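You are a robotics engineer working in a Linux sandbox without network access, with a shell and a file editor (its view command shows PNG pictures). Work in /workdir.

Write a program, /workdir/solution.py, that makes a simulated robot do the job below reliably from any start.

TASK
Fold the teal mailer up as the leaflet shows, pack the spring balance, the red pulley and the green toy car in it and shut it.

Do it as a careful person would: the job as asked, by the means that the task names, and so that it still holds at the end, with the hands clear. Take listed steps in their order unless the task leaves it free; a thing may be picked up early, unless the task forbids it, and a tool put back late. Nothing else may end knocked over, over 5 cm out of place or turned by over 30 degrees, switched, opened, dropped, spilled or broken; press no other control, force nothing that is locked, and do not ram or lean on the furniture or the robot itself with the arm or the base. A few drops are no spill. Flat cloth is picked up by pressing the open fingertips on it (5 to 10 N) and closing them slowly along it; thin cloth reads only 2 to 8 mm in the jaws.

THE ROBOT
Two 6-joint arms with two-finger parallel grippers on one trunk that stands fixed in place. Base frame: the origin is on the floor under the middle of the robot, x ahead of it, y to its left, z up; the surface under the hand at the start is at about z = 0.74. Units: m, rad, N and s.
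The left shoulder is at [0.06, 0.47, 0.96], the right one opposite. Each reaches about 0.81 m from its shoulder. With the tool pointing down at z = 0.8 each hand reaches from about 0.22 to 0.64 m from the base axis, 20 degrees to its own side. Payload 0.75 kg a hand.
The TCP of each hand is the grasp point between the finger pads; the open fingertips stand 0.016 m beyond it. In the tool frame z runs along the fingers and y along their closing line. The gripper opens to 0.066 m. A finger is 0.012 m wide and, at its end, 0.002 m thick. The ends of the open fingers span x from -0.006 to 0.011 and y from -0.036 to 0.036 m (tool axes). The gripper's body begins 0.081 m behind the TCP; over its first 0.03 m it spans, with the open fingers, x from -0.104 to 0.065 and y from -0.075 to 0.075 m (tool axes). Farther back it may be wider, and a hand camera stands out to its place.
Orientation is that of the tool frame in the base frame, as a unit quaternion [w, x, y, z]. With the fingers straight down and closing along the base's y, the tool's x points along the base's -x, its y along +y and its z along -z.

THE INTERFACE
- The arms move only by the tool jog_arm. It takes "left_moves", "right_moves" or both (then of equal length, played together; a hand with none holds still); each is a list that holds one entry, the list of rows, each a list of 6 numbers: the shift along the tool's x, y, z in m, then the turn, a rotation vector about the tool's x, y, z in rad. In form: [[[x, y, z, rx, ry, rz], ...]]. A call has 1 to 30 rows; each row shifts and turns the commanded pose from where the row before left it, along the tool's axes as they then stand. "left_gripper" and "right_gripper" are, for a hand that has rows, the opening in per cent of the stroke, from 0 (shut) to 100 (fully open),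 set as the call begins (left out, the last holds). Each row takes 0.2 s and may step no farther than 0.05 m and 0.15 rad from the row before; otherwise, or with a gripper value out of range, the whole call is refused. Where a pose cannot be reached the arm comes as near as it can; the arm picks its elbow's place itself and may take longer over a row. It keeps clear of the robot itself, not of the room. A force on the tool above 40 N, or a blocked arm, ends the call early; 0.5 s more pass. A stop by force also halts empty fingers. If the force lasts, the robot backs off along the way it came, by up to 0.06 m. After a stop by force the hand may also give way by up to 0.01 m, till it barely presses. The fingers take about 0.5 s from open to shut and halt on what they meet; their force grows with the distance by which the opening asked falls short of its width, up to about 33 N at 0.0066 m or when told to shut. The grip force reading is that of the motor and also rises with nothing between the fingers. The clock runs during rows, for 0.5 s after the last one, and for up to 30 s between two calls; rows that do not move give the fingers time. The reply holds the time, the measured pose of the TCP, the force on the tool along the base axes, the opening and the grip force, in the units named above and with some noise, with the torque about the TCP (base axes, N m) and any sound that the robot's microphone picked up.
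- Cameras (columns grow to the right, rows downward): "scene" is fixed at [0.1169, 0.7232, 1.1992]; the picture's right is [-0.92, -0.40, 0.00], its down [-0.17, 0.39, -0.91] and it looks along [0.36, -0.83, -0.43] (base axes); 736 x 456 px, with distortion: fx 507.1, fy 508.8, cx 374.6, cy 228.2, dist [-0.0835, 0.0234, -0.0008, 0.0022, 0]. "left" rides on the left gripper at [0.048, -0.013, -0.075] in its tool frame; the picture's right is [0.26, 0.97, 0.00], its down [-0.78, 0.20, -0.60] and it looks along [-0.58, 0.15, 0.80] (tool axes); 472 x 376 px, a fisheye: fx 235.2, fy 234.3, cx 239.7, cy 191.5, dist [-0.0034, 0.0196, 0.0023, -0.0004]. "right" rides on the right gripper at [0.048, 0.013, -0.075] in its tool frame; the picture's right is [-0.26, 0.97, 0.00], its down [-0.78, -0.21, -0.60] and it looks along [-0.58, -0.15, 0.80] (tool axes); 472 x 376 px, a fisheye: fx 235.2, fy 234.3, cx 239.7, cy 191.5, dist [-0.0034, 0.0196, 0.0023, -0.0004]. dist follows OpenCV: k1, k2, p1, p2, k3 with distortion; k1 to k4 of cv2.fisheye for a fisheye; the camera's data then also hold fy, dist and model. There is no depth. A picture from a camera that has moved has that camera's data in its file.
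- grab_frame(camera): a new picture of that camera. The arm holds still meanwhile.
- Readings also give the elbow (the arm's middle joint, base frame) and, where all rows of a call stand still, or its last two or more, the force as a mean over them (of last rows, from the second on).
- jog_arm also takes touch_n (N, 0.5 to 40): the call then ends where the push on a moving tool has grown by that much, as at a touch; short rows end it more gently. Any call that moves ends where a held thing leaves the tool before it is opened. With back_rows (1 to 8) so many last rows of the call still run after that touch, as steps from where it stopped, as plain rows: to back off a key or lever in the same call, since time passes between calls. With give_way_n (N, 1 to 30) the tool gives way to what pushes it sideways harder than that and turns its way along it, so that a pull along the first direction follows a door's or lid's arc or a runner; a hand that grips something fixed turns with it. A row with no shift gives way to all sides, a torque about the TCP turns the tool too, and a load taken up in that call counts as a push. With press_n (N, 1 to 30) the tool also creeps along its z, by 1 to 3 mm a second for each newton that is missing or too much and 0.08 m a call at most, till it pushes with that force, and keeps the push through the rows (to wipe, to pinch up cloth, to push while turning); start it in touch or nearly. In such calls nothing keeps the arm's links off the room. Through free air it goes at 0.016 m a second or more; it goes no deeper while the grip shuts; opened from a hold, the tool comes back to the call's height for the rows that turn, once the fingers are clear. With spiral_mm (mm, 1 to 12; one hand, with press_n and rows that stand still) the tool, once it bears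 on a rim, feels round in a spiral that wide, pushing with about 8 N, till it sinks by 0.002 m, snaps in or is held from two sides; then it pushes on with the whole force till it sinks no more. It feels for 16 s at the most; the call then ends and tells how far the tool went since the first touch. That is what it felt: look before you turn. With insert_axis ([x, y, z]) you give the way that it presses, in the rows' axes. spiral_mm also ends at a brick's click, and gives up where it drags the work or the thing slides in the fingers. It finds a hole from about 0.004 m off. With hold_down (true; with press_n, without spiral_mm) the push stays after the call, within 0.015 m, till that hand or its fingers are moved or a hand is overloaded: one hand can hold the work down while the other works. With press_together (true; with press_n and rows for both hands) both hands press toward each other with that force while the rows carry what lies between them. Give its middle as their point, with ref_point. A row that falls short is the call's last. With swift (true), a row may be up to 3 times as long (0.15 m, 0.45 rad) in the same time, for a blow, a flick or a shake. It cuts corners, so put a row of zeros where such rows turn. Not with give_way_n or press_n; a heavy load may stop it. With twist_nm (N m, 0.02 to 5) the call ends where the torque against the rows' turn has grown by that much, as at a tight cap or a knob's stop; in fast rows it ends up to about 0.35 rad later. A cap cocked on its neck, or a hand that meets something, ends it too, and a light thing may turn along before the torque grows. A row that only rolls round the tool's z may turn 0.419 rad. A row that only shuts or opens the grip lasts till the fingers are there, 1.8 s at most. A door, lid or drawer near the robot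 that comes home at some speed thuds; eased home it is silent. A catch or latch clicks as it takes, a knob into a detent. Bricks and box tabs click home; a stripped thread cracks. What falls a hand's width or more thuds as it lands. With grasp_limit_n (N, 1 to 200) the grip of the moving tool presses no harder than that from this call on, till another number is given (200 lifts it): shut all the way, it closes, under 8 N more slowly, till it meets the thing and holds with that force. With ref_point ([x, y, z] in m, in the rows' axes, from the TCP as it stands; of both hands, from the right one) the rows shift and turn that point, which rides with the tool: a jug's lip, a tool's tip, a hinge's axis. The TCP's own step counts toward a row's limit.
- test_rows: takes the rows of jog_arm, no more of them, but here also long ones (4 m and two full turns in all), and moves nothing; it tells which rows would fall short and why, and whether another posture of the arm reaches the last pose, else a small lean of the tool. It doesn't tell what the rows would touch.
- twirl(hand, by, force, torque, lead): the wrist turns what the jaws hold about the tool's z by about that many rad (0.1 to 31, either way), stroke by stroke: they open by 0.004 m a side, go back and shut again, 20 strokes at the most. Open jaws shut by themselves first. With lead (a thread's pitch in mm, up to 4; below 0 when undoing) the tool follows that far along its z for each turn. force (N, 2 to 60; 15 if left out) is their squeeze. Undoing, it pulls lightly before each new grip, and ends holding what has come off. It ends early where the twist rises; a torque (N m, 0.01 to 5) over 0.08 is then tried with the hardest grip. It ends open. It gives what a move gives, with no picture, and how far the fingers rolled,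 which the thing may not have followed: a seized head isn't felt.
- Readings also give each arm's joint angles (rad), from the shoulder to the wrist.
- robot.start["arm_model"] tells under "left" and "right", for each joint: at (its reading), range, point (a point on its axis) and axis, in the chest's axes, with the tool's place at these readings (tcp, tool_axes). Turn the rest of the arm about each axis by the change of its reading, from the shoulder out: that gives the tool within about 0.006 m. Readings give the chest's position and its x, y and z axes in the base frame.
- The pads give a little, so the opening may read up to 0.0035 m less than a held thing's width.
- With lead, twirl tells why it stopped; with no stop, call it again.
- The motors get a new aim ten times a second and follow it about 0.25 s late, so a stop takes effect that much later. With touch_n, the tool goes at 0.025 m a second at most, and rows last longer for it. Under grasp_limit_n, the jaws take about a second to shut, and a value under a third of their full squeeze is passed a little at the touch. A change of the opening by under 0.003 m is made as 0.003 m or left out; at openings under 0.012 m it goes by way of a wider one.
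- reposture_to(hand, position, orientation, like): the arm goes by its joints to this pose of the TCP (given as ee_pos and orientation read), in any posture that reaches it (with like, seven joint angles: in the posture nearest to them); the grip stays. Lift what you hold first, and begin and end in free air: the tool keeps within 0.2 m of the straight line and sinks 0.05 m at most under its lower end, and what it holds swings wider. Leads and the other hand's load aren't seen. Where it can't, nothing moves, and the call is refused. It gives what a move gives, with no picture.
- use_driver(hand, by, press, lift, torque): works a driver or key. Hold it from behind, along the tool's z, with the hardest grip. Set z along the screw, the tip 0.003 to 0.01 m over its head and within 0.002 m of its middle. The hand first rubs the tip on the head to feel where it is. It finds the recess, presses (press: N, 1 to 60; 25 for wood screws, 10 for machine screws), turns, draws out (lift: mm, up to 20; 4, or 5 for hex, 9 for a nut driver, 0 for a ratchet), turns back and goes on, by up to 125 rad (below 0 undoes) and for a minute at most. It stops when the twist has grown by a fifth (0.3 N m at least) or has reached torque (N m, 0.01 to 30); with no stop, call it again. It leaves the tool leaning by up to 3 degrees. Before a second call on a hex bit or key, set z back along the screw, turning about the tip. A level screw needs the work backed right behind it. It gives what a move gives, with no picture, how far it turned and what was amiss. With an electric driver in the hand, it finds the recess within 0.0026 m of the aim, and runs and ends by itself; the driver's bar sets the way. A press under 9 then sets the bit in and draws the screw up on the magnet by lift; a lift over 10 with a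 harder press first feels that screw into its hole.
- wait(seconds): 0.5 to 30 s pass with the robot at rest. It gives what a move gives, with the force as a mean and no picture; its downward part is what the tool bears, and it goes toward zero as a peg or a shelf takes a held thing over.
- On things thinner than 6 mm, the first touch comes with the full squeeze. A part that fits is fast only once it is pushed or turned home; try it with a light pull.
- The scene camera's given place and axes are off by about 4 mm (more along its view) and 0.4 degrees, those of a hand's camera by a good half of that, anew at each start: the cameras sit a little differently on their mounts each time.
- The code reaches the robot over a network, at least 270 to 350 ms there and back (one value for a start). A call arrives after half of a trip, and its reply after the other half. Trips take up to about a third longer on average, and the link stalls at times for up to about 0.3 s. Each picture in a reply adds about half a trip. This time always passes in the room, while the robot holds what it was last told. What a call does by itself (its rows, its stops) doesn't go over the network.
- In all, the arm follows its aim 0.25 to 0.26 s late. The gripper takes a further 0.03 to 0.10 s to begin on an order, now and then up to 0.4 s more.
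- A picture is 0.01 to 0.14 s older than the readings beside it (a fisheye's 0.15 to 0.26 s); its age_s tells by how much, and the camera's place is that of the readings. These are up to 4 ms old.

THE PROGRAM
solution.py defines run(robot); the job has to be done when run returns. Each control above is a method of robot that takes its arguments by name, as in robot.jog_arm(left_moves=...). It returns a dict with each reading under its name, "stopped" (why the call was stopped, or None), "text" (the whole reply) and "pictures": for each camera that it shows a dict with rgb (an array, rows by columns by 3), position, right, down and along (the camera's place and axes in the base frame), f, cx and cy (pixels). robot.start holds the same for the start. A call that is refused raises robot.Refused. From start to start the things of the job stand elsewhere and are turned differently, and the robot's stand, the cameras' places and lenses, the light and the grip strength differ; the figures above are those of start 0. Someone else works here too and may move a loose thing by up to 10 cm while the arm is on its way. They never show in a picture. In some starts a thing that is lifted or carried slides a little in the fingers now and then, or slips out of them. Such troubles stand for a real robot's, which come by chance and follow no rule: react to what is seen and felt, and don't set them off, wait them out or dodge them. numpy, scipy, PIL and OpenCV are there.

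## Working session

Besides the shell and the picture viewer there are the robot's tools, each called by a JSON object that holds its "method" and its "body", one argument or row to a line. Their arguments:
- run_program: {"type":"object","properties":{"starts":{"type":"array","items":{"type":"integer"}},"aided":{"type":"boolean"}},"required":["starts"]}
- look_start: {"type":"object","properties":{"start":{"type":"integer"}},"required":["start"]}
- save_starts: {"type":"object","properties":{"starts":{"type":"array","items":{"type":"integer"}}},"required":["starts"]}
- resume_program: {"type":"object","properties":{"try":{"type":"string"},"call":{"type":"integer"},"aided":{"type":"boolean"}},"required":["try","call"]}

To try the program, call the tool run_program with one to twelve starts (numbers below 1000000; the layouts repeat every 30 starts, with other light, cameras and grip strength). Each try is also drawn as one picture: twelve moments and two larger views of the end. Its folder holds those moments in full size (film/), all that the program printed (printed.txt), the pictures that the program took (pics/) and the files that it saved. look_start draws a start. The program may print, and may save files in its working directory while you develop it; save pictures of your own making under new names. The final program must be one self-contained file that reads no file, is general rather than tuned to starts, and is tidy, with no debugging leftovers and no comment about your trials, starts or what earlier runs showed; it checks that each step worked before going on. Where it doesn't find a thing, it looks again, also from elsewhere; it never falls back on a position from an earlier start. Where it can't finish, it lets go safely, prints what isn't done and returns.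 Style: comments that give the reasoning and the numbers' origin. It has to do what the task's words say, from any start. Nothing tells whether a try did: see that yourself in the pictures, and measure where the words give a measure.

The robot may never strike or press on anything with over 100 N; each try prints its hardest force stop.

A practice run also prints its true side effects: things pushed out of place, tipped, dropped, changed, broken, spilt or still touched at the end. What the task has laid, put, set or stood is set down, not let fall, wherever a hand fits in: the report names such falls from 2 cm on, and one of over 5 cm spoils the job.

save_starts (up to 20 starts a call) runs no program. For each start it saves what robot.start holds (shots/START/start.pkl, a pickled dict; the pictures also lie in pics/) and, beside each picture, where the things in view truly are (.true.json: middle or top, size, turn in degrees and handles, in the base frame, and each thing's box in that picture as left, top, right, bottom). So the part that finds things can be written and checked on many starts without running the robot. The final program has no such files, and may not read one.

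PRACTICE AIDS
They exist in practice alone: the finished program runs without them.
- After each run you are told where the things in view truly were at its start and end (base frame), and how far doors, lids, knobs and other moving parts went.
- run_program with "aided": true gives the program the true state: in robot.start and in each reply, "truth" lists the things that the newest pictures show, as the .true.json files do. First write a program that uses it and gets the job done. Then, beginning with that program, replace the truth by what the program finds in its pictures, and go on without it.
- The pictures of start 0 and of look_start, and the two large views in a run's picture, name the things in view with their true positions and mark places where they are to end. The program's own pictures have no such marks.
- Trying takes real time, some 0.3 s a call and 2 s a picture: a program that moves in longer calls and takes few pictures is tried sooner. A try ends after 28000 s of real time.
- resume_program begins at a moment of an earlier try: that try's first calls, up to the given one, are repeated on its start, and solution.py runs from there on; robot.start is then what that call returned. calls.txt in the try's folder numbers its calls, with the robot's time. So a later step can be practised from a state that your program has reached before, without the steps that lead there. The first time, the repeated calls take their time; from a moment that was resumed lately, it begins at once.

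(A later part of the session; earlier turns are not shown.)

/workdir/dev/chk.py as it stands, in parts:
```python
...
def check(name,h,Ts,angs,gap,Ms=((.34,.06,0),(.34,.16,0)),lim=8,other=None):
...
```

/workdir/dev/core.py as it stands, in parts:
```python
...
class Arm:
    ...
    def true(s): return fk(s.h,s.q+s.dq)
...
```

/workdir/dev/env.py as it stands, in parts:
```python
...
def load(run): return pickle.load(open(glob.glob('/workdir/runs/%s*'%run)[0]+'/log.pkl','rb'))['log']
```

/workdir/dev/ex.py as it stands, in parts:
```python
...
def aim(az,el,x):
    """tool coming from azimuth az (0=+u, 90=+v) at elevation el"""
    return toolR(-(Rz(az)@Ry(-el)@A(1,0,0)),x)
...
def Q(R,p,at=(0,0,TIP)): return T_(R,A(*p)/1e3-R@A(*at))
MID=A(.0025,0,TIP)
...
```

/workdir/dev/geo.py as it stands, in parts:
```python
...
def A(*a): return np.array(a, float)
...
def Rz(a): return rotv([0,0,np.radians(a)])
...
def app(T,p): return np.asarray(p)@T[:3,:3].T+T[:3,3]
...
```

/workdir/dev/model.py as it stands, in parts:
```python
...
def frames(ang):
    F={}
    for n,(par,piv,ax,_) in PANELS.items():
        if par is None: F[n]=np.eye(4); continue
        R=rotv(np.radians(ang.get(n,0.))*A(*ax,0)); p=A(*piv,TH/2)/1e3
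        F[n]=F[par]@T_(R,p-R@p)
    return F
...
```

```bash
cd /workdir; cat dev/core.py dev/dbg.py
```

```text
HANDS=('left','right')
TABLE=.74
TIP=.016
def pitch_loads(h,q):
    T,e,w=fk(h,q,True); s=shoulder(h); d=A(np.cos(SIGN[h]*q[0]),np.sin(SIGN[h]*q[0]),0); c=w+T[:3,2]*.1
    return (.6*(e-s)+(w-s)+1.5*(c-s))@d,((w-e)+1.5*(c-e))@d
def dead_band(h,q):
    a,b=pitch_loads(h,q)
    return A(0,BAND[0]*a,BAND[1]*b,0,0,0),A(.0017,BAND[2]*a,BAND[3]*b,.003,.004,.003)
STIFF=A(60,290,250,30,90,20)
def jacobian(h,q,at=(0,0,TIP)):
    p=app(fk(h,q),at); return np.array([(app(fk(h,q+d),at)-p)/1e-5 for d in np.eye(6)*1e-5])
BAND=[.0154,.013,.0117,.014]
class Arm:
    def __init__(s,h,start):
        s.h=h; s.dq=np.zeros(6); s.mount=np.eye(4); s.cmd=T_(DOWN,A(*start[h+'_ee_pos'])+A(0,0,.006)); s.update(start)
        s.edge=np.zeros((3,6)); s.exact=False; s.push=np.zeros(3); s.at=A(0,0,TIP); s.side=np.zeros(6); s.goal=s.true(); s.grip=100
    def update(s,r):
        h=s.h; s.read=T_(q2R(r[h+'_orientation']),r[h+'_ee_pos']); s.q=ik(h,s.read,r[h+'_joint angles'][5]<0)
        if s.q is None: s.q=np.delete(r[h+'_joint angles'],2)
        s.gap=r[h+'_finger_gap']; s.force=A(*r[h+'_force'])
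    def true(s): return fk(s.h,s.q+s.dq)
    def plan(s,Ts,comp=True,push=None):
        """commanded poses for the true poses Ts"""
        out=[]; q0=s.q.copy(); side=s.side.copy()
        f0=s.push; s.push=f0 if push is None else A(*push)
        for i,T in enumerate(Ts):
            q=ik(s.h,T)
            if q is None: raise ValueError('unreachable %s %s'%(s.h,T[:3,3]))
            q=q-s.dq; d=q-q0
            if comp:
                mv=abs(d)>.001; side=np.where(mv,np.sign(d),side); q0=np.where(mv,q,q0)
            J=jacobian(s.h,q,s.at); give=J@(f0+(s.push-f0)*(i+1)/len(Ts))/STIFF; more=J@(s.push-f0)/STIFF
            if push is not None: side=np.where(~mv&(abs(more)>.002),np.sign(more),side)
            c,w=dead_band(s.h,q); out.append(fk(s.h,q+give-c+side*w-s.edge[side.astype(int),range(6)]))
        s.side=side
        return out
    def learn(s,q0,gain=.5):
        if not s.exact: return
        c,w=dead_band(s.h,s.q); e=s.q-ik(s.h,s.cmd)-c+s.side*w
        for j in range(6):
            k=int(s.side[j])
            if k and (s.q[j]-q0[j])*k>.001: s.edge[k,j]+=gain*np.clip(e[j]-s.edge[k,j],-.006,.006)
            elif k and (e[j]-s.edge[k,j])*k<0: s.edge[k,j]+=gain*np.clip(e[j]-s.edge[k,j],-.006,.006)
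        s.edge[0]=(s.edge[1]+s.edge[-1])/2
def between(a,b,t): return T_(a[:3,:3]@rotv(logr(a[:3,:3].T@b[:3,:3])*t),a[:3,3]*(1-t)+b[:3,3]*t)
def dist(a,b): return np.linalg.norm(a[:3,3]-b[:3,3]),np.linalg.norm(logr(a[:3,:3].T@b[:3,:3]))
class Rig:
    def __init__(s,robot):
        s.r=robot; s.arm={h:Arm(h,robot.start) for h in HANDS}; s.last=robot.start; s.n=0; s.log=[]; s.M=None; s.ang={}; s.views=[]
    def call(s,name,**kw):
        r=getattr(s.r,name)(**kw); s.n+=1
        if name!='grab_frame':
            s.last=r
            for a in s.arm.values(): a.update(r)
        return r
    def send(s,C,**kw):
        """C: hand -> commanded poses, equally many"""
        rows={h:[] for h in C}; poses={h:[] for h in C}; cur={h:s.arm[h].cmd for h in C}
        for i in range(len(next(iter(C.values())))):
            k=max(int(max(d/.045,a/.14))+1 for d,a in(dist(cur[h],C[h][i]) for h in C))
            for h in C:
                a=cur[h]
                for j in range(1,k+1):
                    b=between(a,C[h][i],j/k); d=inv(cur[h])@b; cur[h]=b; poses[h].append(b)
                    rows[h].append([float(v) for v in(*d[:3,3],*logr(d[:3,:3]))])
        n=len(rows[h])
        for a in range(0,n,30):
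            r=s.call('jog_arm',**{h+'_moves':[rows[h][a:a+30]] for h in C},**kw)
            notes=[ln for ln in r['text'].split('\n') if not ln.startswith(('clock','left_','right_','chest','left joints','right joints','stops so far'))]
            if notes: s.say('   !',' | '.join(notes)[:260])
            cut=bool(r['stopped']) or 'approached as far' in r['text']
            for h in C:
                s.arm[h].cmd=s.arm[h].read.copy() if cut else poses[h][min(a+29,n-1)]
                if cut: s.arm[h].goal=s.arm[h].true(); s.arm[h].side[:]=0
            if cut: break
        return not cut
    def move(s,left=None,right=None,step=.03,turn=.12,still=0,comp=True,free=False,push={},rows=1,tag='',**kw):
        q0={h:a.q for h,a in s.arm.items()}
        G={h:(T if isinstance(T,list) else [T]) for h,T in(('left',left),('right',right)) if T is not None}
        P={h:[] for h in G}
        for i in range(len(next(iter(G.values())))):
            a={h:G[h][i-1] if i else s.arm[h].goal for h in G}
            k=max(max(rows,int(max(d/step,t/turn)-1e-6)+1) for d,t in(dist(a[h],G[h][i]) for h in G))
            for h in G: P[h]+=[between(a[h],G[h][i],j/k) for j in range(1,k+1)]
        C={}
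        for h in G:
            C[h]=s.arm[h].plan(P[h],comp,push.get(h)); C[h]+=[C[h][-1]]*still; s.arm[h].goal=G[h][-1]
            if h+'_gripper' in kw: s.arm[h].grip=kw[h+'_gripper']
        ok=s.send(C,**kw); s.note(tag,G)
        if ok and free:
            for h in G: s.arm[h].learn(q0[h])
        return ok
    def settle(s,*hands,tol=.001,tries=2):
        for _ in range(tries):
            G={h:s.arm[h].goal for h in hands if dist(s.arm[h].true(),s.arm[h].goal)[0]>tol}
            if G: s.move(**G,free=True,tag='_settle')
    def anchor(s,h,T):
        a=s.arm[h]; T=fk(h,ik(h,T)-a.dq)
        s.call('reposture_to',hand=h,position=[float(v) for v in T[:3,3]],orientation=[float(v) for v in R2q(T[:3,:3])])
        a.cmd=T; a.goal=a.true(); a.side[:]=0; a.exact=True; s.note('anchor',[h])
    def look(s,cam,tag=''):
        r=s.call('grab_frame',camera=cam); c=dict(r['pictures'][cam]); c['name']=cam
        if cam in s.arm: c['q']=s.arm[cam].q.copy(); c['X']=inv(s.arm[cam].read)@camT(c); c['gap']=s.arm[cam].gap
        s.pic(c,r,tag)
        return c
    def cam_pose(s,c):
        if c['name'] not in s.arm: return camT(c)
        a=s.arm[c['name']]; return fk(a.h,c['q']+a.dq)@c['X']@a.mount
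def small(x): return T_(rotv(x[:3]),x[3:6])
def log6(T): return np.r_[logr(T[:3,:3]),T[:3,3]]
def flat_pose(x): return T_(rotv([0,0,x[2]]),[x[0],x[1],TABLE])
def yaw_of(M): return np.arctan2(M[1,0],M[0,0])
def add_view(g,c,reaches):
    C,res,N,Q,tg=fit_cam(c,inv(g.M)@g.cam_pose(c),reaches=reaches)
    if len(res)<80 or np.median(abs(res))>.7: g.say('bad view',len(res)); return
    N,Q,P,p,nn,seen,bg=outline(c,C,{}); k=seen&bg; off,ok=find_edges(tealness(c['rgb']),c['rgb'].astype(np.float32).mean(2),p[k],nn[k],3)
    P,p,nn=P[k][ok],p[k][ok],nn[k][ok]
    J=np.array([((proj(c,P,C@small(d))-p)*nn).sum(1)/1e-5 for d in np.eye(6)*1e-5]).T
    S=np.linalg.inv(J.T@J/2.**2)+np.diag([.003]*3+[.0005]*3)**2
    g.views.append(dict(h=c['name'],q=c['q'],X=c['X'],C=C,W=np.linalg.cholesky(np.linalg.inv(S)).T))
def calibrate(g):
    sig=A(.02,.02,.025,.04,.04,.03,.004,.004,.004,.002,.002,.002)
    def res(x):
        M=flat_pose(x[24:]); o=[x[:12]/sig,x[12:24]/sig]
        for v in g.views:
            y=x[:12] if v['h']=='left' else x[12:24]
            o.append(v['W']@log6(inv(M@v['C'])@fk(v['h'],v['q']+y[:6])@v['X']@small(y[6:])))
        return np.concatenate(o)
    x=np.r_[np.concatenate([np.r_[a.dq,log6(a.mount)] for a in g.arm.values()]),g.M[0,3],g.M[1,3],yaw_of(g.M)]
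    r=least_squares(res,x,loss='soft_l1',f_scale=2.,x_scale=.01); x=r.x
    for a,y in zip(g.arm.values(),(x[:12],x[12:24])): a.dq=y[:6]; a.mount=small(y[6:]); a.goal=a.true()
    g.M=flat_pose(x[24:]); return r
def hand_R(z,x): return toolR(z,x)
def survey(g):
    m=g.M[:3,3]
    for h in HANDS:
        s=-SIGN[h]; first=True
        for dx,dy,z,lean,roll in((.05,0,.93,(-.3,.45),0),(.07,.04,.85,(-.3,.15),-1.2),(.04,-.02,.84,(-.1,.8),-.2),(.08,0,.86,(-.3,.7),1.0),(.13,.0,.86,(-.55,.5),0)):
            p=A(m[0]+dx,m[1]+dy*s,z)
            for k in range(30):
                T=T_(toolR((lean[0],-s*lean[1],-1),(-np.cos(roll),-s*np.sin(roll),0)),p); q=ik(h,T)
                if q is not None and q[2]>.5: break
                p=p+unit((shoulder(h)-p)*[1,1,0])*.01
            if first: g.anchor(h,T)
            else: g.move(**{h:T},tag='_survey',free=True)
            add_view(g,g.look(h,'cal'),(30,20,12,6,3,3) if first else(16,10,6,3,3)); r=calibrate(g); first=False
        g.move(**{h:T_(toolR((0,-.3*s,-1),(-1,0,0)),(.35,m[1]+s*.27,.95))},tag='_park',free=True)
    g.say('cal',np.round(r.x*1e3,1).tolist(),'rms',np.round(r.fun[24:].std(),2))
import base64,zlib,traceback
np.set_printoptions(suppress=True,linewidth=200,precision=1)
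SHORT={'front wall':'front','back wall':'back','lid':'lid','left front ear':'fearL','right front ear':'fearR','left back ear':'bearL','right back ear':'bearR','left outer wall':'outerL','right outer wall':'outerR','left wall top':'topL','right wall top':'topR','left inner wall':'innerL','right inner wall':'innerR','left lid wing':'wingL','right lid wing':'wingR'}
OUT=[]
def truth_ang(tr): return {SHORT.get(t['name'][12:],t['name'][12:]):t['now'] for t in tr or [] if t['name'].startswith('teal mailer ') and 'now' in t}
def truth_str(tr):
    if not tr: return ''
    m=[t for t in tr if t['name']=='teal mailer']
    return (('M%s y%s t%s '%(m[0]['centre'],m[0]['yaw']+90,m[0]['tilt'])).replace('0.','.') if m else '')+' '.join('%s:%d'%(k,v) for k,v in sorted(truth_ang(tr).items()) if abs(v)>=2)
def _say(s,*a): OUT.append('%d '%s.n+' '.join(str(x) for x in a))
def _note(s,tag,G):
    s.log.append(dict(n=s.n,tag=tag,hands=list(G),truth=s.last.get('truth'),clock=s.last['clock'],M=s.M,arms={h:dict(q=a.q,cmd=a.cmd,goal=a.goal,true=a.true(),gap=a.gap,force=a.force,side=a.side.copy(),edge=a.edge.copy()) for h,a in s.arm.items()}))
    if tag[:1]!='_':
        Mi=inv(s.M) if s.M is not None else np.eye(4)
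        s.say(tag,*['%s at%s e%s F%s g%.1f'%(h[0],app(Mi@s.arm[h].true(),s.arm[h].at)*1e3,Mi[:3,:3]@(app(s.arm[h].true(),s.arm[h].at)-app(s.arm[h].goal,s.arm[h].at))*1e3,np.round(Mi[:3,:3]@s.arm[h].force).astype(int),s.arm[h].gap*1e3) for h in G],truth_str(s.last.get('truth')) if VERB else '')
def _pic(s,c,r,tag):
    s.log.append(dict(n=s.n,tag=tag,pic=c,truth=r.get('truth'),T=s.cam_pose(c),M=s.M,ang=dict(s.ang)))
    if tag not in('cal','_') and r.get('truth'): s.say('pic',c['name'],tag,truth_str(r.get('truth')))
Rig.say=_say;Rig.note=_note;Rig.pic=_pic
VERB=False
FAKE={h+k:v for h in HANDS for k,v in(('_ee_pos',[.3,0,1]),('_orientation',[0,0,1,0]),('_joint angles',[1]*7),('_finger_gap',0),('_force',[0,0,0]))}
STATES={}
def snapshot(g,name):
    d={k:v for k,v in g.__dict__.items() if k not in('r','log','last','arm')}; d['arm']={h:dict(a.__dict__) for h,a in g.arm.items()}
    STATES[name]=pickle.dumps(d); g.say('== state',name)
def restore(robot):
    g=Rig.__new__(Rig); d=pickle.loads(zlib.decompress(base64.b64decode(STATE))); arms=d.pop('arm'); g.__dict__.update(d); g.r=robot; g.log=[]; g.last=dict(robot.start,clock=0); g.arm={}
    for h in arms: a=Arm(h,robot.start if h+'_ee_pos' in robot.start else FAKE); a.__dict__.update(arms[h]); g.arm[h]=a
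    return g
def true_M(truth):
    T={t['name']:t for t in truth}; m=T['teal mailer']; return T_(Rz(m['yaw']+90),(*m['centre'][:2],.74))
def run(robot):
    g=restore(robot) if STATE else Rig(robot)
    try: main(g)
    except Exception: OUT.append(traceback.format_exc()[-900:]); print(OUT[-1][-300:])
    pickle.dump(dict(log=g.log,states=STATES),open('log.pkl','wb')); open('out.txt','w').write('\n'.join(OUT)+'\n')
```

```bash
cd /workdir; cat dev/ex.py dev/e2.py dev/chk.py dev/env.py
```

```text
def P(g,R,p,at=(0,0,TIP)): return g.M@T_(R,A(*p)/1e3-R@A(*at))
def aim(az,el,x):
    """tool coming from azimuth az (0=+u, 90=+v) at elevation el"""
    return toolR(-(Rz(az)@Ry(-el)@A(1,0,0)),x)
def probe(g,h,Ts):
    cur=g.arm[h].cmd; rows=[]
    for b in Ts: d=inv(cur)@b; cur=b; rows.append([float(v) for v in(*d[:3,3],*logr(d[:3,:3]))])
    r=g.r.test_rows(**{h+'_moves':[rows]}); g.n+=1
    return r['text']
def hold(g,h,R,p,F=15,grip=100):
    at=A(.0025-.0065*np.sign(R[2,0])*(abs(R[2,0])>.1),0,TIP); g.arm[h].at=at
    travel(g,**{h:P(g,R,(p[0],p[1],70),at),h+'_gripper':grip})
    g.move(**{h:P(g,R,(p[0],p[1],12),at)},tag='_h',free=True); g.settle(h)
    g.move(**{h:P(g,R,(p[0],p[1],3),at)},step=.004,tag='_h')
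    g.move(**{h:g.arm[h].goal},push={h:(0,0,-F)},rows=3,still=1,tag='hold')
def unhold(g,h,up=60):
    T=g.arm[h].goal.copy(); g.move(**{h:T},push={h:(0,0,0)},rows=2,tag='_u'); T=T.copy(); T[2,3]+=up/1e3; g.move(**{h:T},tag='_u')
def padR(n,z):
    """closing line along n, fingers as near z as possible, fisheye toward the robot"""
    n=unit(n); z=unit(A(*z)-n*np.dot(z,n)); R=np.array([np.cross(n,z),n,z]).T
    return R if R[0,0]<0 else R*[-1,-1,1]
def lift_edge(g,h,u,v0,r,top,tilt=18,F=7,gap=6,flip=False):
    s=1 if h=='left' else -1; a=g.arm[h]
    R=padR((0,np.cos(np.radians(tilt)),-s*np.sin(np.radians(tilt))),(0,0,-1)); at=A(.0025,.033*s,TIP)
    if flip: R=R*[-1,-1,1]; at=at*[1,-1,1]
    a.at=at
    W=lambda F:g.M[:3,:3]@A(*F)
    pt=lambda rr,th,dz=0:P(g,R,(u,s*(v0+rr*np.cos(np.radians(th))),.6+dz+rr*np.sin(np.radians(th))),at)
    travel(g,**{h:pt(r+gap,0,60),h+'_gripper':100})
    g.move(**{h:pt(r+gap,0,8)},tag='_l',free=True); g.settle(h)
    g.move(**{h:pt(r+gap,0,-1)},step=.003,push={h:W((0,0,-2))},tag='touch')
    g.move(**{h:pt(r-1,0,-1)},rows=3,still=1,push={h:W((0,-s*F,-2))},tag='side')
    g.move(**{h:pt(r-1,0,0)},rows=4,push={h:W((0,-s*F,0))},tag='unload')
    g.move(**{h:[pt(r-1,0,z) for z in(1,2,3,4.5,6)]+[pt(r-1,t) for t in np.arange(np.degrees(8/r),top+.1,np.degrees(2.5/r))]},push={h:W((0,-s*F*.6,0))},tag='arc')
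    g.move(**{h:pt(r+2,top)},rows=2,push={h:(0,0,0)},tag='_r')
    g.move(**{h:pt(r+22,top*.7)},tag='_r')
def cs(a): return np.cos(np.radians(a)),np.sin(np.radians(a))
def Q(R,p,at=(0,0,TIP)): return T_(R,A(*p)/1e3-R@A(*at))
MID=A(.0025,0,TIP)
def travel(g,tag='_t',**G):
    """joint-space way, so the wrist neither flips nor wraps"""
    kw={k:G.pop(k) for k in list(G) if k not in HANDS}; q={h:(ik(h,g.arm[h].goal),ik(h,G[h])) for h in G}
    n=int(max(abs(b-a).max()/.1 for a,b in q.values()))+2
    for h in G: g.arm[h].push=np.zeros(3)
    return g.move(**{h:[fk(h,a+(b-a)*t) for t in np.linspace(0,1,n)[1:]] for h,(a,b) in q.items()},step=.045,turn=.14,free=True,tag=tag,**kw)
def ear_pose(w,th,az,el,r=32,d=14,flip=False):
    """pinch on the left ear of wall w (+1 back) at wall angle th; the ear bends into the tool's plane"""
    z=-(Rz(az)@Ry(-el)@A(1,0,0)); wall='back' if w>0 else 'front'; n='bearL' if w>0 else 'fearL'
    zw=frames({wall:th})[wall][:3,:3].T@z; a=np.degrees(np.arctan2(-zw[2],-zw[1]))
    F=frames({wall:th,n:a})[n]; y=F[:3,2]*(1 if flip else 1); R=np.array([np.cross(y,z),y,z]).T
    if (R[:,0]@F[:3,0]>0)!=flip: R=R*[-1,-1,1]
    return Q(R,app(F,A(w*(54+r),85+d,1.5)/1e3)*1e3,MID),{wall:th,n:a}

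def pinch_ear(g,w):
    a=g.arm['left']; a.at=MID; T,_=ear_pose(w,0,90,42,r=33,d=28,flip=w>0); out=lambda v,z:g.M@T_(p=(0,v/1e3,z/1e3))@T
    rise(g,'left',70); travel(g,left=out(45,70),left_gripper=68); g.move(left=out(30,0),free=True,tag='_p'); g.settle('left')
    g.move(left=out(0,0),step=.006,tag='scoop')
    g.move(left=out(0,0),left_gripper=15,still=2,tag='_n')
    g.move(left=g.M@ear_pose(w,0,90,42,r=36,d=10,flip=w>0)[0],step=.006,tag='deep')
    g.move(left=a.goal,left_gripper=0,still=2,tag='pinch')
def wall_pose(w,t): return ear_pose(w,t,90,np.interp(t,(0,50,130,170),(42,35,35,37)),r=36,d=10,flip=w>0)
def wall_path(g,w,a,b):
    return [g.M@wall_pose(w,t)[0] for t in np.linspace(a,b,int(abs(a-b)/4)+1)[1:]]
def push_pose(w,th,az,el,s=44,v=62,off=7):
    c,n=cs(th); return Q(aim(az,el,(0,0,-1)),(w*(54+s*c+off*n),v,1.5+s*n-off*c),MID)

def rise(g,h,dz,**kw): g.move(**{h:T_(p=(0,0,dz/1e3))@g.arm[h].goal},tag='_rise',**kw)
VERB=True
def main(g):
    lift_edge(g,'left',78,85,49,30); g.look('left','lifted'); snapshot(g,'lifted')
    pinch_ear(g,1); snapshot(g,'pinched')
    for a,b,F in((0,20,2.5),(20,40,2.5),(40,90,2.5),(90,130,2),(130,150,1),(150,168,0)): g.move(left=wall_path(g,1,a,b),push={'left':g.M[:3,0]*-F},tag='raise%d'%b)
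    g.look('scene','up'); g.look('right','up'); snapshot(g,'up')
    g.move(left=wall_path(g,1,168,88),tag='back')
    g.move(left=g.arm['left'].goal,left_gripper=80,still=2,tag='open')
    g.move(left=T_(p=g.M[:3,1]*.06)@g.arm['left'].goal,tag='out'); g.look('scene','free'); g.look('left','free'); snapshot(g,'free')
exec(open('/workdir/dev/env.py').read())
from scipy.spatial import cKDTree
def hexa(c0,c1,step=3.):
    """surface points between two quads"""
    c0,c1=np.array(c0,float),np.array(c1,float); out=[]
    n=int(np.linalg.norm(c1-c0,axis=1).max()/step)+2
    for k,t in enumerate(np.linspace(0,1,n)):
        q=c0*(1-t)+c1*t
        for i in range(4):
            m=int(np.linalg.norm(q[i]-q[i-1])/step)+2; out.append(np.linspace(q[i-1],q[i],m))
        if k in(0,n-1):
            m=int(np.linalg.norm(q[1]-q[0])/step)+2; mm=int(np.linalg.norm(q[3]-q[0])/step)+2
            for s in np.linspace(0,1,m): out.append(np.linspace(q[0]*(1-s)+q[1]*s,q[3]*(1-s)+q[2]*s,mm))
    return np.vstack(out)
def quad(x0,x1,y0,y1,d): return [(x0,y0,16-d),(x1,y0,16-d),(x1,y1,16-d),(x0,y1,16-d)]
def gripper(gap):
    G={}
    for s,n in((1,'+'),(-1,'-')):
        q=lambda x0,x1,y0,y1,d:quad(x0,x1,s*(y0+gap/2),s*(y1+gap/2),d)
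        G['tip'+n]=hexa(q(-3,8,0,2,0),q(-7,12,1,7,12),2)
        G['fing'+n]=np.vstack([hexa(q(-7,12,1,7,12),q(-24,27,5,25,60)),hexa(q(-24,27,5,25,60),q(-24,24,6,26,75)),hexa(q(-20,20,6,26,75),q(-20,20,6,26,92))])
    G['rail']=hexa(quad(-22,22,-76,76,92),quad(-22,22,-76,76,122),4)
    G['fish']=hexa(quad(22,65,-25,25,91),quad(22,65,-25,25,111),4)
    G['cam']=np.vstack([hexa([(-100,-22,-96),(-60,-22,-114),(-60,22,-114),(-100,22,-96)],[(-114,-22,-130),(-72,-22,-146),(-72,22,-146),(-114,22,-130)],4),hexa(quad(-70,-20,-15,15,135),quad(-70,-20,-15,15,155),4)])
    G['wrist']=hexa(quad(-36,30,-22,22,100),quad(-35,35,-35,35,235),5)
    return {k:v/1e3 for k,v in G.items()}
def poly_dist(poly,q):
    a=np.asarray(poly,float); b=np.roll(a,-1,0); e=b-a; w=q[:,None]-a; t=np.clip((w*e).sum(2)/((e*e).sum(1)+1e-9),0,1)
    d=np.linalg.norm(w-t[...,None]*e,axis=2).min(1); return np.where(inside(poly,q),0,d)
def check(name,h,Ts,angs,gap,Ms=((.34,.06,0),(.34,.16,0)),lim=8,other=None):
    G=gripper(gap); res={}
    if isinstance(angs,dict): angs=[angs]*len(Ts)
    def add(k,d,i):
        if d<lim and(k not in res or d<res[k][0]): res[k]=(d,i)
    if other is not None: O=cKDTree(np.vstack([app(other[0],p) for p in gripper(other[1]).values()]))
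    for i,(T,ang) in enumerate(zip(Ts,angs)):
        F=frames(ang)
        for gn,p in G.items():
            W=app(T,p); add((gn,'table'),W[:,2].min()*1e3,i)
            if other is not None: add((gn,'other'),O.query(W)[0].min()*1e3-10,i)
            B=app(T_(Rz(Ms[0][2]),(Ms[0][0],Ms[0][1],.74)),W); add((gn,'shelf'),np.maximum(B[:,0]-.175,B[:,2]-.835).min()*1e3,i)
            for n in PANELS:
                q=app(inv(F[n]),W)*1e3; dz=np.maximum(abs(q[:,2]-1.5)-1.5,0); k=dz<lim
                if k.any(): add((gn,n),np.hypot(poly_dist(PANELS[n][3],q[k,:2]),dz[k]).min(),i)
    out=name+': '+' '.join('%s/%s %.0f@%d'%(*k,*v) for k,v in res.items())
    for m in Ms:
        qs=[ik(h,T_(Rz(m[2]),(m[0],m[1],.74))@T) for T in Ts]
        if any(q is None for q in qs): out+='\n   y%.2f unreachable'%m[1]; continue
        qs=np.array(qs); mg=np.minimum(qs-QLO,QHI-qs).min(0)
        out+='\n   y%.2f elbow %.2f..%.2f q3 %.1f..%.1f q4 %.2f..%.2f roll %.1f..%.1f%s'%(m[1],qs[:,2].min(),qs[:,2].max(),qs[:,3].min(),qs[:,3].max(),qs[:,4].min(),qs[:,4].max(),qs[:,5].min(),qs[:,5].max(),' LIMIT' if mg.min()<.08 else '')
    print(out)
def Q(R,p,at=(0,0,TIP)): return T_(R,A(*p)/1e3-R@A(*at))
def cs(a): return np.cos(np.radians(a)),np.sin(np.radians(a))
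import sys,os,glob
for f in open('/workdir/dev/parts.txt').read().split(): exec(open('/workdir/dev/'+f).read())
np.set_printoptions(suppress=True,linewidth=200,precision=2)
def plots(series,out='/workdir/dev/z.png',cols=3,w=500,h=300):
    ims=[]
    for title,sets in series:
        im=np.full((h,w,3),255,np.uint8); X=np.concatenate([np.asarray(s[0],float) for s in sets]); Y=np.concatenate([np.asarray(s[1],float) for s in sets])
        x0,x1,y0,y1=X.min(),X.max()+1e-9,Y.min(),Y.max()+1e-9
        f=lambda x,y:(int(45+(x-x0)/(x1-x0)*(w-55)),int(h-20-(y-y0)/(y1-y0)*(h-40)))
        for t in np.linspace(0,1,5):
            y=y0+t*(y1-y0); cv2.line(im,f(x0,y),f(x1,y),(220,220,220)); cv2.putText(im,'%.3g'%y,(0,f(x0,y)[1]+4),0,.4,(0,0,0))
            x=x0+t*(x1-x0); cv2.putText(im,'%.3g'%x,(f(x,y0)[0]-20,h-4),0,.4,(0,0,0))
        for k,s in enumerate(sets):
            col=[(0,0,255),(255,0,0),(0,160,0),(0,0,0),(255,0,255),(0,160,220)][k%6]
            for x,y in zip(s[0],s[1]): cv2.circle(im,f(x,y),2,col,-1)
        cv2.putText(im,title,(50,14),0,.5,(0,0,0)); ims.append(im)
    while len(ims)%cols: ims.append(np.full((h,w,3),255,np.uint8))
    cv2.imwrite(out,np.vstack([np.hstack(ims[i:i+cols]) for i in range(0,len(ims),cols)]))
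def axes(h,q):
    s=SIGN[h]; T,e,w=fk(h,q,True); R=rotv([0,0,s*q[0]]); y=R[:,1]; f=unit(w-e)
    return np.array([[0,0,s],y,y,s*f,rotv(s*f*q[3])@y,s*T[:3,2]]),np.array([shoulder(h),shoulder(h),e,w,w,w]),T,e,w
def levers(h,q):
    ax,pt,T,e,w=axes(h,q); g=A(0,0,-1)
    pts=[(e,1),(w,2),(w+T[:3,2]*.1,5)]
    return np.array([[np.dot(np.cross(p-pt[j],g),ax[j]) if j<=m else 0 for p,m in pts]+[np.dot(np.cross(T[:3,0],g),ax[j])] for j in range(6)])
def true_M(truth):
    T={t['name']:t for t in truth}; m=T['teal mailer']; a=[];b=[]
    flat={'front wall':(-83.5,0),'back wall':(83.5,0),'left outer wall':(0,117.8),'right outer wall':(0,-117.8),'lid':(165.4,0),'left inner wall':(0,183.1),'right inner wall':(0,-183.1),'left front ear':(-82.1,108.7),'right front ear':(-82.1,-108.7),'left back ear':(82.1,108.7),'right back ear':(82.1,-108.7),'left wall top':(0,150.7),'right wall top':(0,-150.7)}
    for n,p in flat.items():
        if 'teal mailer '+n in T: a.append(A(*p)/1e3); b.append(T['teal mailer '+n]['centre'][:2])
    a=np.array(a+[(0,0)]);b=np.array(b+[m['centre'][:2]]); ca,cb=a.mean(0),b.mean(0); u,v=a-ca,b-cb
    yaw=np.arctan2((u[:,0]*v[:,1]-u[:,1]*v[:,0]).sum(),(u*v).sum()); R=rotv([0,0,yaw])
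    return T_(R,[*(cb-R[:2,:2]@ca),.74])
def load(run): return pickle.load(open(glob.glob('/workdir/runs/%s*'%run)[0]+'/log.pkl','rb'))['log']
```

View /workdir/start0/pics/000_scene.png

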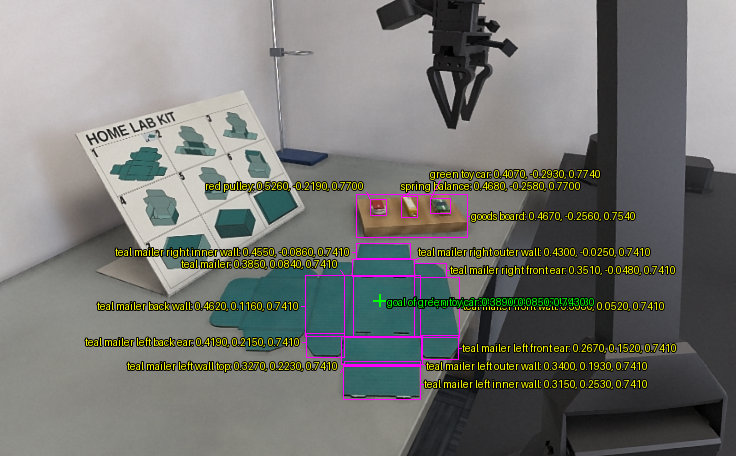

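```bash
cd /workdir; ls runs; ls runs/020*; cat runs/020*/out.txt; cat dev/p.sh dev/mont.py dev/o.sh; python3 -c "
import json
d=json.load(open('shots/23/pics/'+sorted(__import__('os').listdir('shots/23/pics'))[-1])) if 0 else None
import glob
print(glob.glob('shots/23/pics/*'))
d=json.load(open(glob.glob('shots/23/pics/*scene.true.json')[0]))
for t in d['things']: print(t)
"
```

```text
003_start0
004_start0
005_start23
005_start4
006_start4
007_start23
008_start23
009_start23
010_start23
011_start23
012_start0
013_start23
014_start23
015_start23
016_start23
017_start23
018_start23
019_start23
020_start23
calls.txt
film
film.png
log.pkl
out.txt
pics
printed.txt
solution.py
33 touch l at[ 81.2 138.6   0.4] e[ 3.2 -1.4  0.8] F[-2  1  2] g65.9 M[.344, .073, .742] y-5.0 t0 
34 side l at[ 80.1 133.4   0.4] e[2.1 0.4 0.8] F[-5 12  4] g65.9 M[.344, .073, .742] y-5.0 t0 
35 unload l at[ 79.9 133.5   1.3] e[1.9 0.5 0.7] F[ 6  6 -5] g65.9 M[.344, .073, .742] y-5.0 t0 
36 arc l at[ 73.4 111.5  28. ] e[ -4.6 -15.1   3.5] F[ 0  0 -4] g65.9 M[.344, .072, .742] y-5.0 t0 bearL:5
39 pic left lifted M[.344, .072, .742] y-5.0 t0 bearL:5
39 == state lifted
45 scoop l at[ 88.5 108.5  18.4] e[ 1.5  2.7 -1.9] F[-3  3  1] g45.1 M[.344, .072, .742] y-5.0 t0 bearL:11
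47 deep l at[92.1 95.   6.3] e[ 2.1  2.6 -1.9] F[-4  3  2] g9.4 M[.344, .072, .743] y-5.0 t1 bearL:26
48 pinch l at[92.1 92.8  8.9] e[2.1 0.4 0.7] F[ 6 -2 -4] g2.6 M[.344, .072, .742] y-5.0 t0 bearL:40
48 == state pinched
49 raise20 l at[86.4 94.3 20.6] e[0.7 1.4 1.1] F[ 6  0 -4] g3.4 M[.342, .073, .746] y-5.0 t2 back:8 bearL:35
50 raise40 l at[83.2 94.5 30.4] e[4.8 0.8 2. ] F[ 8 -3 -4] g5.1 M[.342, .072, .748] y-4.0 t4 back:19 bearL:29 fearR:2 outerR:2
51 raise90 l at[53.2 96.3 38.8] e[-0.8  1.3  1.3] F[ 3  1 -2] g2.1 M[.342, .072, .743] y-5.0 t1 back:87
52 raise130 l at[34.4 95.4 31.9] e[0.4 1.3 0.2] F[ 5  0 -2] g2.2 M[.342, .072, .743] y-4.0 t1 back:125 bearL:-24 outerR:-3 topR:2
53 raise150 l at[28.4 94.1 27.4] e[2.9 0.7 3.3] F[-1  4 12] g3.0 M[.342, .072, .743] y-5.0 t1 back:140 bearL:-30 bearR:-5 outerR:-3 topR:2
54 raise168 l at[26.6 93.2 25.1] e[ 6.6  0.2 10.3] F[-5  6 20] g5.4 M[.342, .072, .743] y-5.0 t1 back:145 bearL:-31 bearR:-17 outerR:-2 topR:2
55 pic scene up M[.342, .072, .743] y-5.0 t1 back:146 bearL:-32 bearR:-19 outerR:-2 topR:2
56 pic right up M[.342, .072, .743] y-5.0 t1 back:146 bearL:-32 bearR:-22 outerR:-2 topR:2
56 == state up
57 back l at[53.4 96.2 35.5] e[-1.7  1.3 -2. ] F[-5  1  3] g1.9 M[.342, .072, .742] y-5.0 t0 back:87 bearR:-9
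58 open l at[56.9 94.5 39.4] e[ 1.9 -0.5  1.9] F[ 0  1 -4] g52.5 M[.342, .072, .742] y-5.0 t0 back:81 bearL:-7 bearR:-9
59 out l at[ 59.4 153.6  36.3] e[ 4.4 -1.4 -1.2] F[ 3 -1 -4] g52.5 M[.342, .072, .742] y-5.0 t0 bearL:-7 bearR:-9
60 pic scene free M[.342, .072, .742] y-5.0 t0 back:81 bearL:-7 bearR:-9
61 pic left free M[.342, .072, .742] y-5.0 t0 bearL:-7 bearR:-9
61 == state free
#!/bin/bash
# p.sh N cols scale [pattern] : montage of the last N pictures of the last run
cd /workdir; d=$(ls -d runs/${RUN}* | tail -1); python3 dev/mont.py dev/z.png $2 $3 $(ls $d/pics/*$4*.png | tail -$1)
import sys,cv2,numpy as np
out,cols,sc=sys.argv[1],int(sys.argv[2]),float(sys.argv[3])
ims=[cv2.imread(f) for f in sys.argv[4:]]
ims=[cv2.resize(i,None,fx=sc,fy=sc,interpolation=cv2.INTER_CUBIC if sc>1 else cv2.INTER_AREA) for i in ims]
h=max(i.shape[0] for i in ims);w=max(i.shape[1] for i in ims)
M=np.zeros((h*((len(ims)+cols-1)//cols),w*cols,3),np.uint8)
for k,i in enumerate(ims):
    cv2.putText(i,sys.argv[4+k].split('/')[-1][:-4],(3,14),0,.5,(0,255,255),1)
    M[k//cols*h:k//cols*h+i.shape[0],k%cols*w:k%cols*w+i.shape[1]]=i
cv2.imwrite(out,M)
#!/bin/bash
# show output of the last run (or $1)
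cd /workdir; d=$(ls -d runs/${1}* | tail -1); echo $d; cat $d/out.txt
['shots/23/pics/000_scene.png', 'shots/23/pics/000_left.json', 'shots/23/pics/000_left.png', 'shots/23/pics/000_scene.json', 'shots/23/pics/000_scene.true.json', 'shots/23/pics/000_right.true.json', 'shots/23/pics/000_right.png', 'shots/23/pics/000_left.true.json', 'shots/23/pics/000_right.json']
{'name': 'teal mailer', 'centre': [0.343, 0.072, 0.741], 'size': [0.176, 0.108, 0.003], 'yaw': -95.0, 'tilt': 0, 'foot_top_z': [0.74, 0.743], 'box': [329, 271, 452, 357]}
{'name': 'spring balance', 'centre': [0.44, -0.339, 0.77], 'size': [0.119, 0.02, 0.017], 'yaw': 4.0, 'tilt': 0, 'foot_top_z': [0.762, 0.779], 'box': [399, 173, 452, 189]}
{'name': 'teal mailer inside', 'top': [0.347, 0.071, 0.743], 'size': [0.132, 0.081], 'yaw': -95.0}
{'name': 'red pulley', 'centre': [0.433, -0.269, 0.77], 'size': [0.051, 0.034, 0.017], 'yaw': 4.0, 'tilt': 0, 'foot_top_z': [0.762, 0.779], 'box': [402, 186, 430, 201]}
{'name': 'green toy car', 'centre': [0.442, -0.409, 0.774], 'size': [0.076, 0.03, 0.016], 'yaw': 4.0, 'tilt': 0, 'foot_top_z': [0.765, 0.782], 'box': [416, 163, 452, 176]}
{'name': 'green car rear left wheel', 'centre': [0.419, -0.4, 0.768], 'moves': 'turns', 'axis': [-0.07, 1.0, 0.0], 'pivot': [0.419, -0.398, 0.768], 'now': 0.0, 'shut_open': [0.0, 360.0], 'box': [440, 171, 445, 177]}
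{'name': 'goods board', 'centre': [0.437, -0.339, 0.754], 'size': [0.16, 0.22, 0.029], 'yaw': 4.0, 'tilt': 0, 'foot_top_z': [0.74, 0.769], 'box': [372, 163, 473, 222]}
{'name': 'green car front left wheel', 'centre': [0.465, -0.397, 0.768], 'moves': 'turns', 'axis': [-0.07, 1.0, 0.0], 'pivot': [0.465, -0.394, 0.768], 'now': 0.0, 'shut_open': [0.0, 360.0]}
{'name': 'teal mailer back wall', 'centre': [0.426, 0.064, 0.741], 'moves': 'turns', 'axis': [-0.09, -1.0, 0.0], 'pivot': [0.397, 0.067, 0.741], 'now': -0.0, 'shut_open': [90.0, 0.0], 'box': [296, 263, 388, 330]}
{'name': 'teal mailer right outer wall', 'centre': [0.332, -0.046, 0.741], 'moves': 'turns', 'axis': [-1.0, 0.09, 0.0], 'pivot': [0.335, -0.016, 0.741], 'now': -0.0, 'shut_open': [90.0, 0.0], 'box': [390, 255, 466, 290]}
{'name': 'teal mailer right back ear', 'centre': [0.415, -0.044, 0.741], 'handles': [[0.409, -0.062, 0.741]], 'moves': 'turns', 'axis': [-1.0, 0.09, 0.0], 'pivot': [0.419, -0.021, 0.741], 'now': 0.0, 'shut_open': [90.0, 0.0], 'box': [358, 252, 400, 272]}
{'name': 'teal mailer front wall', 'centre': [0.26, 0.079, 0.741], 'moves': 'turns', 'axis': [0.09, 1.0, 0.0], 'pivot': [0.289, 0.077, 0.741], 'now': 0.0, 'shut_open': [90.0, 0.0], 'box': [401, 291, 488, 371]}
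{'name': 'teal mailer right wall top', 'centre': [0.329, -0.079, 0.741], 'moves': 'turns', 'axis': [-1.0, 0.09, 0.0], 'pivot': [0.329, -0.075, 0.741], 'now': 0.0, 'shut_open': [90.0, 0.0], 'box': [407, 254, 466, 271]}
{'name': 'teal mailer right front ear', 'centre': [0.251, -0.029, 0.741], 'handles': [[0.253, -0.047, 0.741]], 'moves': 'turns', 'axis': [-1.0, 0.09, 0.0], 'pivot': [0.251, -0.005, 0.741], 'now': -0.0, 'shut_open': [90.0, 0.0], 'box': [453, 276, 491, 301]}
{'name': 'teal mailer right inner wall', 'centre': [0.326, -0.111, 0.741], 'handles': [[0.324, -0.132, 0.741]], 'moves': 'turns', 'axis': [-1.0, 0.09, 0.0], 'pivot': [0.329, -0.082, 0.741], 'now': 0.0, 'shut_open': [90.0, 0.0], 'box': [409, 240, 476, 270]}
{'name': 'teal mailer lid', 'centre': [0.508, 0.056, 0.741], 'moves': 'turns', 'axis': [-0.09, -1.0, 0.0], 'pivot': [0.455, 0.061, 0.741], 'now': -0.0, 'shut_open': [90.0, 0.0], 'box': [243, 250, 354, 315]}
```

```bash
cd /workdir; RUN=020 dev/p.sh 4 2 1.0; ls runs/020*/pics runs/020*/film
```

```text
runs/020_start23/film:
00_49s.png
01_54s.png
02_60s.png
03_65s.png
04_75s.png
05_81s.png
06_94s.png
07_100s.png
08_101s.png
09_106s.png
10_109s.png
11_110s.png

runs/020_start23/pics:
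052_left.json
052_left.png
073_scene.json
073_scene.png
074_right.json
074_right.png
079_scene.json
079_scene.png
080_left.json
080_left.png
```

View /workdir/dev/z.png

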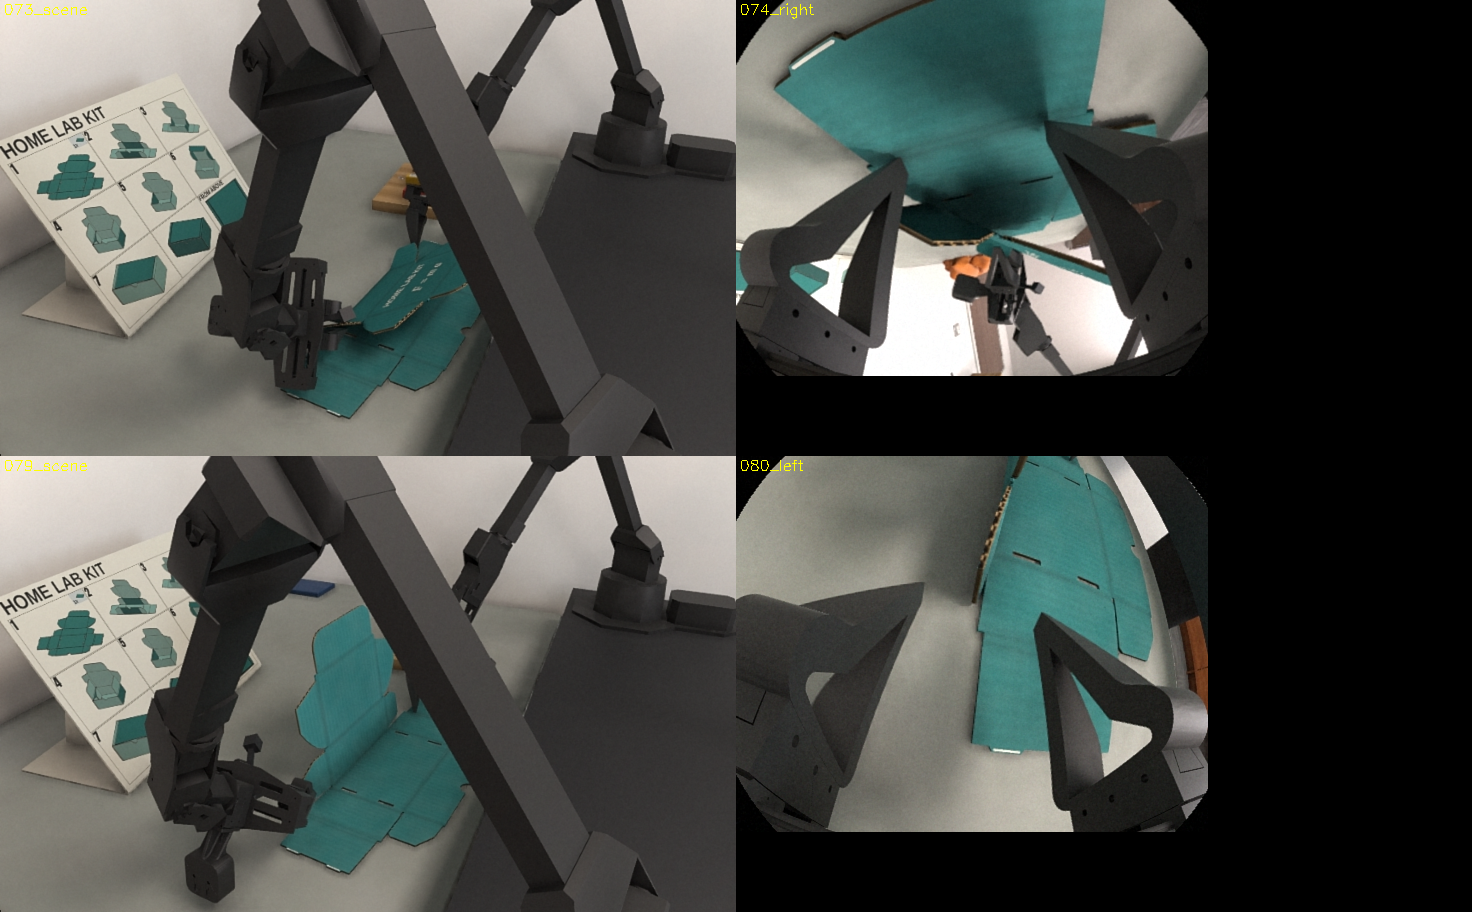

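```bash
cd /workdir
cat >> dev/ex.py <<'E'
MIR=np.diag([1.,-1,1,1])
def own(h,T): return T if h=='left' else MIR@T@MIR
def W(g,h,T): return [g.M@own(h,t) for t in T] if isinstance(T,list) else g.M@own(h,T)
def ear_push(w,th,a,d=36,r=24,off=7,el=40,roll=0):
    wall='back' if w>0 else 'front'; n='bearL' if w>0 else 'fearL'
    p=app(frames({wall:th,n:a})[n],A(w*(54+r),85+d,1.5-off)/1e3)*1e3
    az=np.interp(a,(0,90,170),(75,90,105) if w>0 else (95,85,70))
    return Q(aim(az,el,(0,0,-1))@Rz(roll),p,MID),{wall:th,n:a}
E
cat > dev/c.py <<'E'
exec(open('/workdir/dev/chk.py').read())
for w in (1,-1):
  for roll in (0,90,180,-90):
    L=[ear_push(w,80,a,roll=roll) for a in range(-30,171,20)]
    check('w%d roll%d'%(w,roll),'left',[l[0] for l in L],[dict({'back':80,'front':80},**l[1]) for l in L],0)
    print('   right',end=''); check('','right',[own('right',l[0]) for l in L],{},0,lim=-100)
E
python3 dev/c.py
```

```text
w1 roll0: tip+/bearL 2@7 fing+/bearL 1@0 tip-/bearL 0@0 fing-/bearL 0@0 rail/wingL 0@9 fing+/back 7@10 fing+/lid 6@10 fing+/wingL 5@10
   y0.06 elbow 1.75..2.15 q3 1.1..2.0 q4 0.58..0.99 roll -2.6..-2.3
   y0.16 elbow 1.85..2.30 q3 1.0..1.9 q4 0.72..1.09 roll -2.7..-2.5
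   right: 
   y0.06 elbow 1.49..1.85 q3 1.2..2.0 q4 0.38..0.91 roll -2.3..-2.1
   y0.16 elbow 1.11..1.49 q3 1.1..1.5 q4 0.25..0.88 roll -1.9..-1.6
w1 roll90: tip+/bearL 0@0 fing+/bearL 0@0 tip-/bearL 0@0 fing-/bearL 0@0 fish/wingL 0@9 tip+/back 6@10 fing+/back 6@10 fing+/lid 6@10 fing+/wingL 6@10 tip-/back 6@10 fing-/back 6@10
   y0.06 elbow 1.76..2.16 q3 1.2..2.1 q4 0.58..0.99 roll 2.1..2.4
   y0.16 elbow 1.86..2.31 q3 1.0..1.9 q4 0.72..1.09 roll 2.0..2.2
   right: 
   y0.06 elbow 1.50..1.86 q3 1.2..2.0 q4 0.38..0.90 roll 2.4..2.6
   y0.16 elbow 1.13..1.50 q3 1.1..1.5 q4 0.25..0.88 roll 2.8..3.1 LIMIT
w1 roll180: tip+/bearL 0@0 fing+/bearL 0@0 tip-/bearL 2@7 fing-/bearL 1@0 rail/wingL 0@9 fing-/back 7@10 fing-/lid 6@10 fing-/wingL 6@10
   y0.06 elbow 1.75..2.15 q3 1.1..2.1 q4 0.59..1.00 roll 0.5..0.8
   y0.16 elbow 1.85..2.30 q3 1.0..1.9 q4 0.73..1.09 roll 0.4..0.7
   right: 
   y0.06 elbow 1.49..1.85 q3 1.2..2.0 q4 0.39..0.91 roll 0.8..1.0
   y0.16 elbow 1.12..1.50 q3 1.1..1.5 q4 0.25..0.88 roll 1.2..1.5
w1 roll-90: tip+/bearL 0@0 fing+/bearL 0@0 tip-/bearL 0@0 fing-/bearL 0@0 tip+/back 6@10 fing+/back 6@10 tip-/back 6@10 fing-/back 5@10 fing-/lid 5@10 fing-/wingL 4@10 wrist/wingL 5@10
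   y0.06 elbow 1.74..2.14 q3 1.1..2.0 q4 0.58..1.00 roll -1.0..-0.8
   y0.16 elbow 1.84..2.29 q3 1.0..1.9 q4 0.72..1.09 roll -1.1..-0.9
   right: 
   y0.06 elbow 1.48..1.84 q3 1.2..2.0 q4 0.39..0.91 roll -0.8..-0.5
   y0.16 elbow 1.10..1.49 q3 1.1..1.5 q4 0.26..0.89 roll -0.4..-0.1
w-1 roll0: tip+/fearL 0@0 fing+/fearL 0@0 tip-/fearL 0@0 fing-/fearL 0@0 rail/shelf -2@0 rail/wingL 6@9
   y0.06 elbow 2.07..2.54 q3 1.4..2.2 q4 0.77..0.85 roll -3.0..-2.5 LIMIT
   y0.16 elbow 2.25..2.68 q3 1.3..1.8 q4 0.86..0.93 roll -3.1..3.1 LIMIT
   right: 
   y0.06 elbow 1.72..2.23 q3 1.4..2.4 q4 0.59..0.76 roll -2.8..-2.2
   y0.16 elbow 1.29..1.89 q3 1.2..2.3 q4 0.39..0.73 roll -2.6..-1.8
w-1 roll90: tip+/fearL 0@0 fing+/fearL 0@0 tip-/fearL 0@0 fing-/fearL 0@0 cam/shelf -19@0 tip+/front 6@10 fing+/front 7@10 tip-/front 7@10 fing-/front 7@10
   y0.06 elbow 2.08..2.55 q3 1.4..2.2 q4 0.77..0.84 roll 1.7..2.2
   y0.16 elbow 2.26..2.69 q3 1.3..1.9 q4 0.86..0.92 roll 1.5..2.0
   right: 
   y0.06 elbow 1.73..2.24 q3 1.4..2.4 q4 0.60..0.75 roll 1.9..2.5
   y0.16 elbow 1.31..1.90 q3 1.2..2.3 q4 0.40..0.73 roll 2.1..2.9
w-1 roll180: tip+/fearL 0@0 fing+/fearL 0@0 tip-/fearL 0@0 fing-/fearL 0@0 rail/shelf -2@0 rail/wingL 6@9
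   y0.06 elbow 2.07..2.55 q3 1.4..2.2 q4 0.78..0.85 roll 0.1..0.6
   y0.16 elbow 2.25..2.68 q3 1.3..1.8 q4 0.86..0.93 roll -0.0..0.4
   right: 
   y0.06 elbow 1.72..2.24 q3 1.4..2.4 q4 0.60..0.76 roll 0.3..0.9
   y0.16 elbow 1.30..1.90 q3 1.2..2.3 q4 0.40..0.73 roll 0.5..1.3
w-1 roll-90: tip+/fearL 0@0 fing+/fearL 0@0 tip-/fearL 0@0 fing-/fearL 0@0 cam/wingL 0@8 tip+/front 7@10 fing+/front 7@10 tip-/front 6@10 fing-/front 7@10 cam/lid 6@10
   y0.06 elbow 2.06..2.54 q3 1.4..2.2 q4 0.77..0.85 roll -1.4..-0.9
   y0.16 elbow 2.24..2.67 q3 1.3..1.8 q4 0.86..0.93 roll -1.6..-1.1
   right: 
   y0.06 elbow 1.71..2.23 q3 1.4..2.3 q4 0.60..0.76 roll -1.2..-0.6
   y0.16 elbow 1.28..1.89 q3 1.2..2.3 q4 0.40..0.73 roll -1.0..-0.3
```

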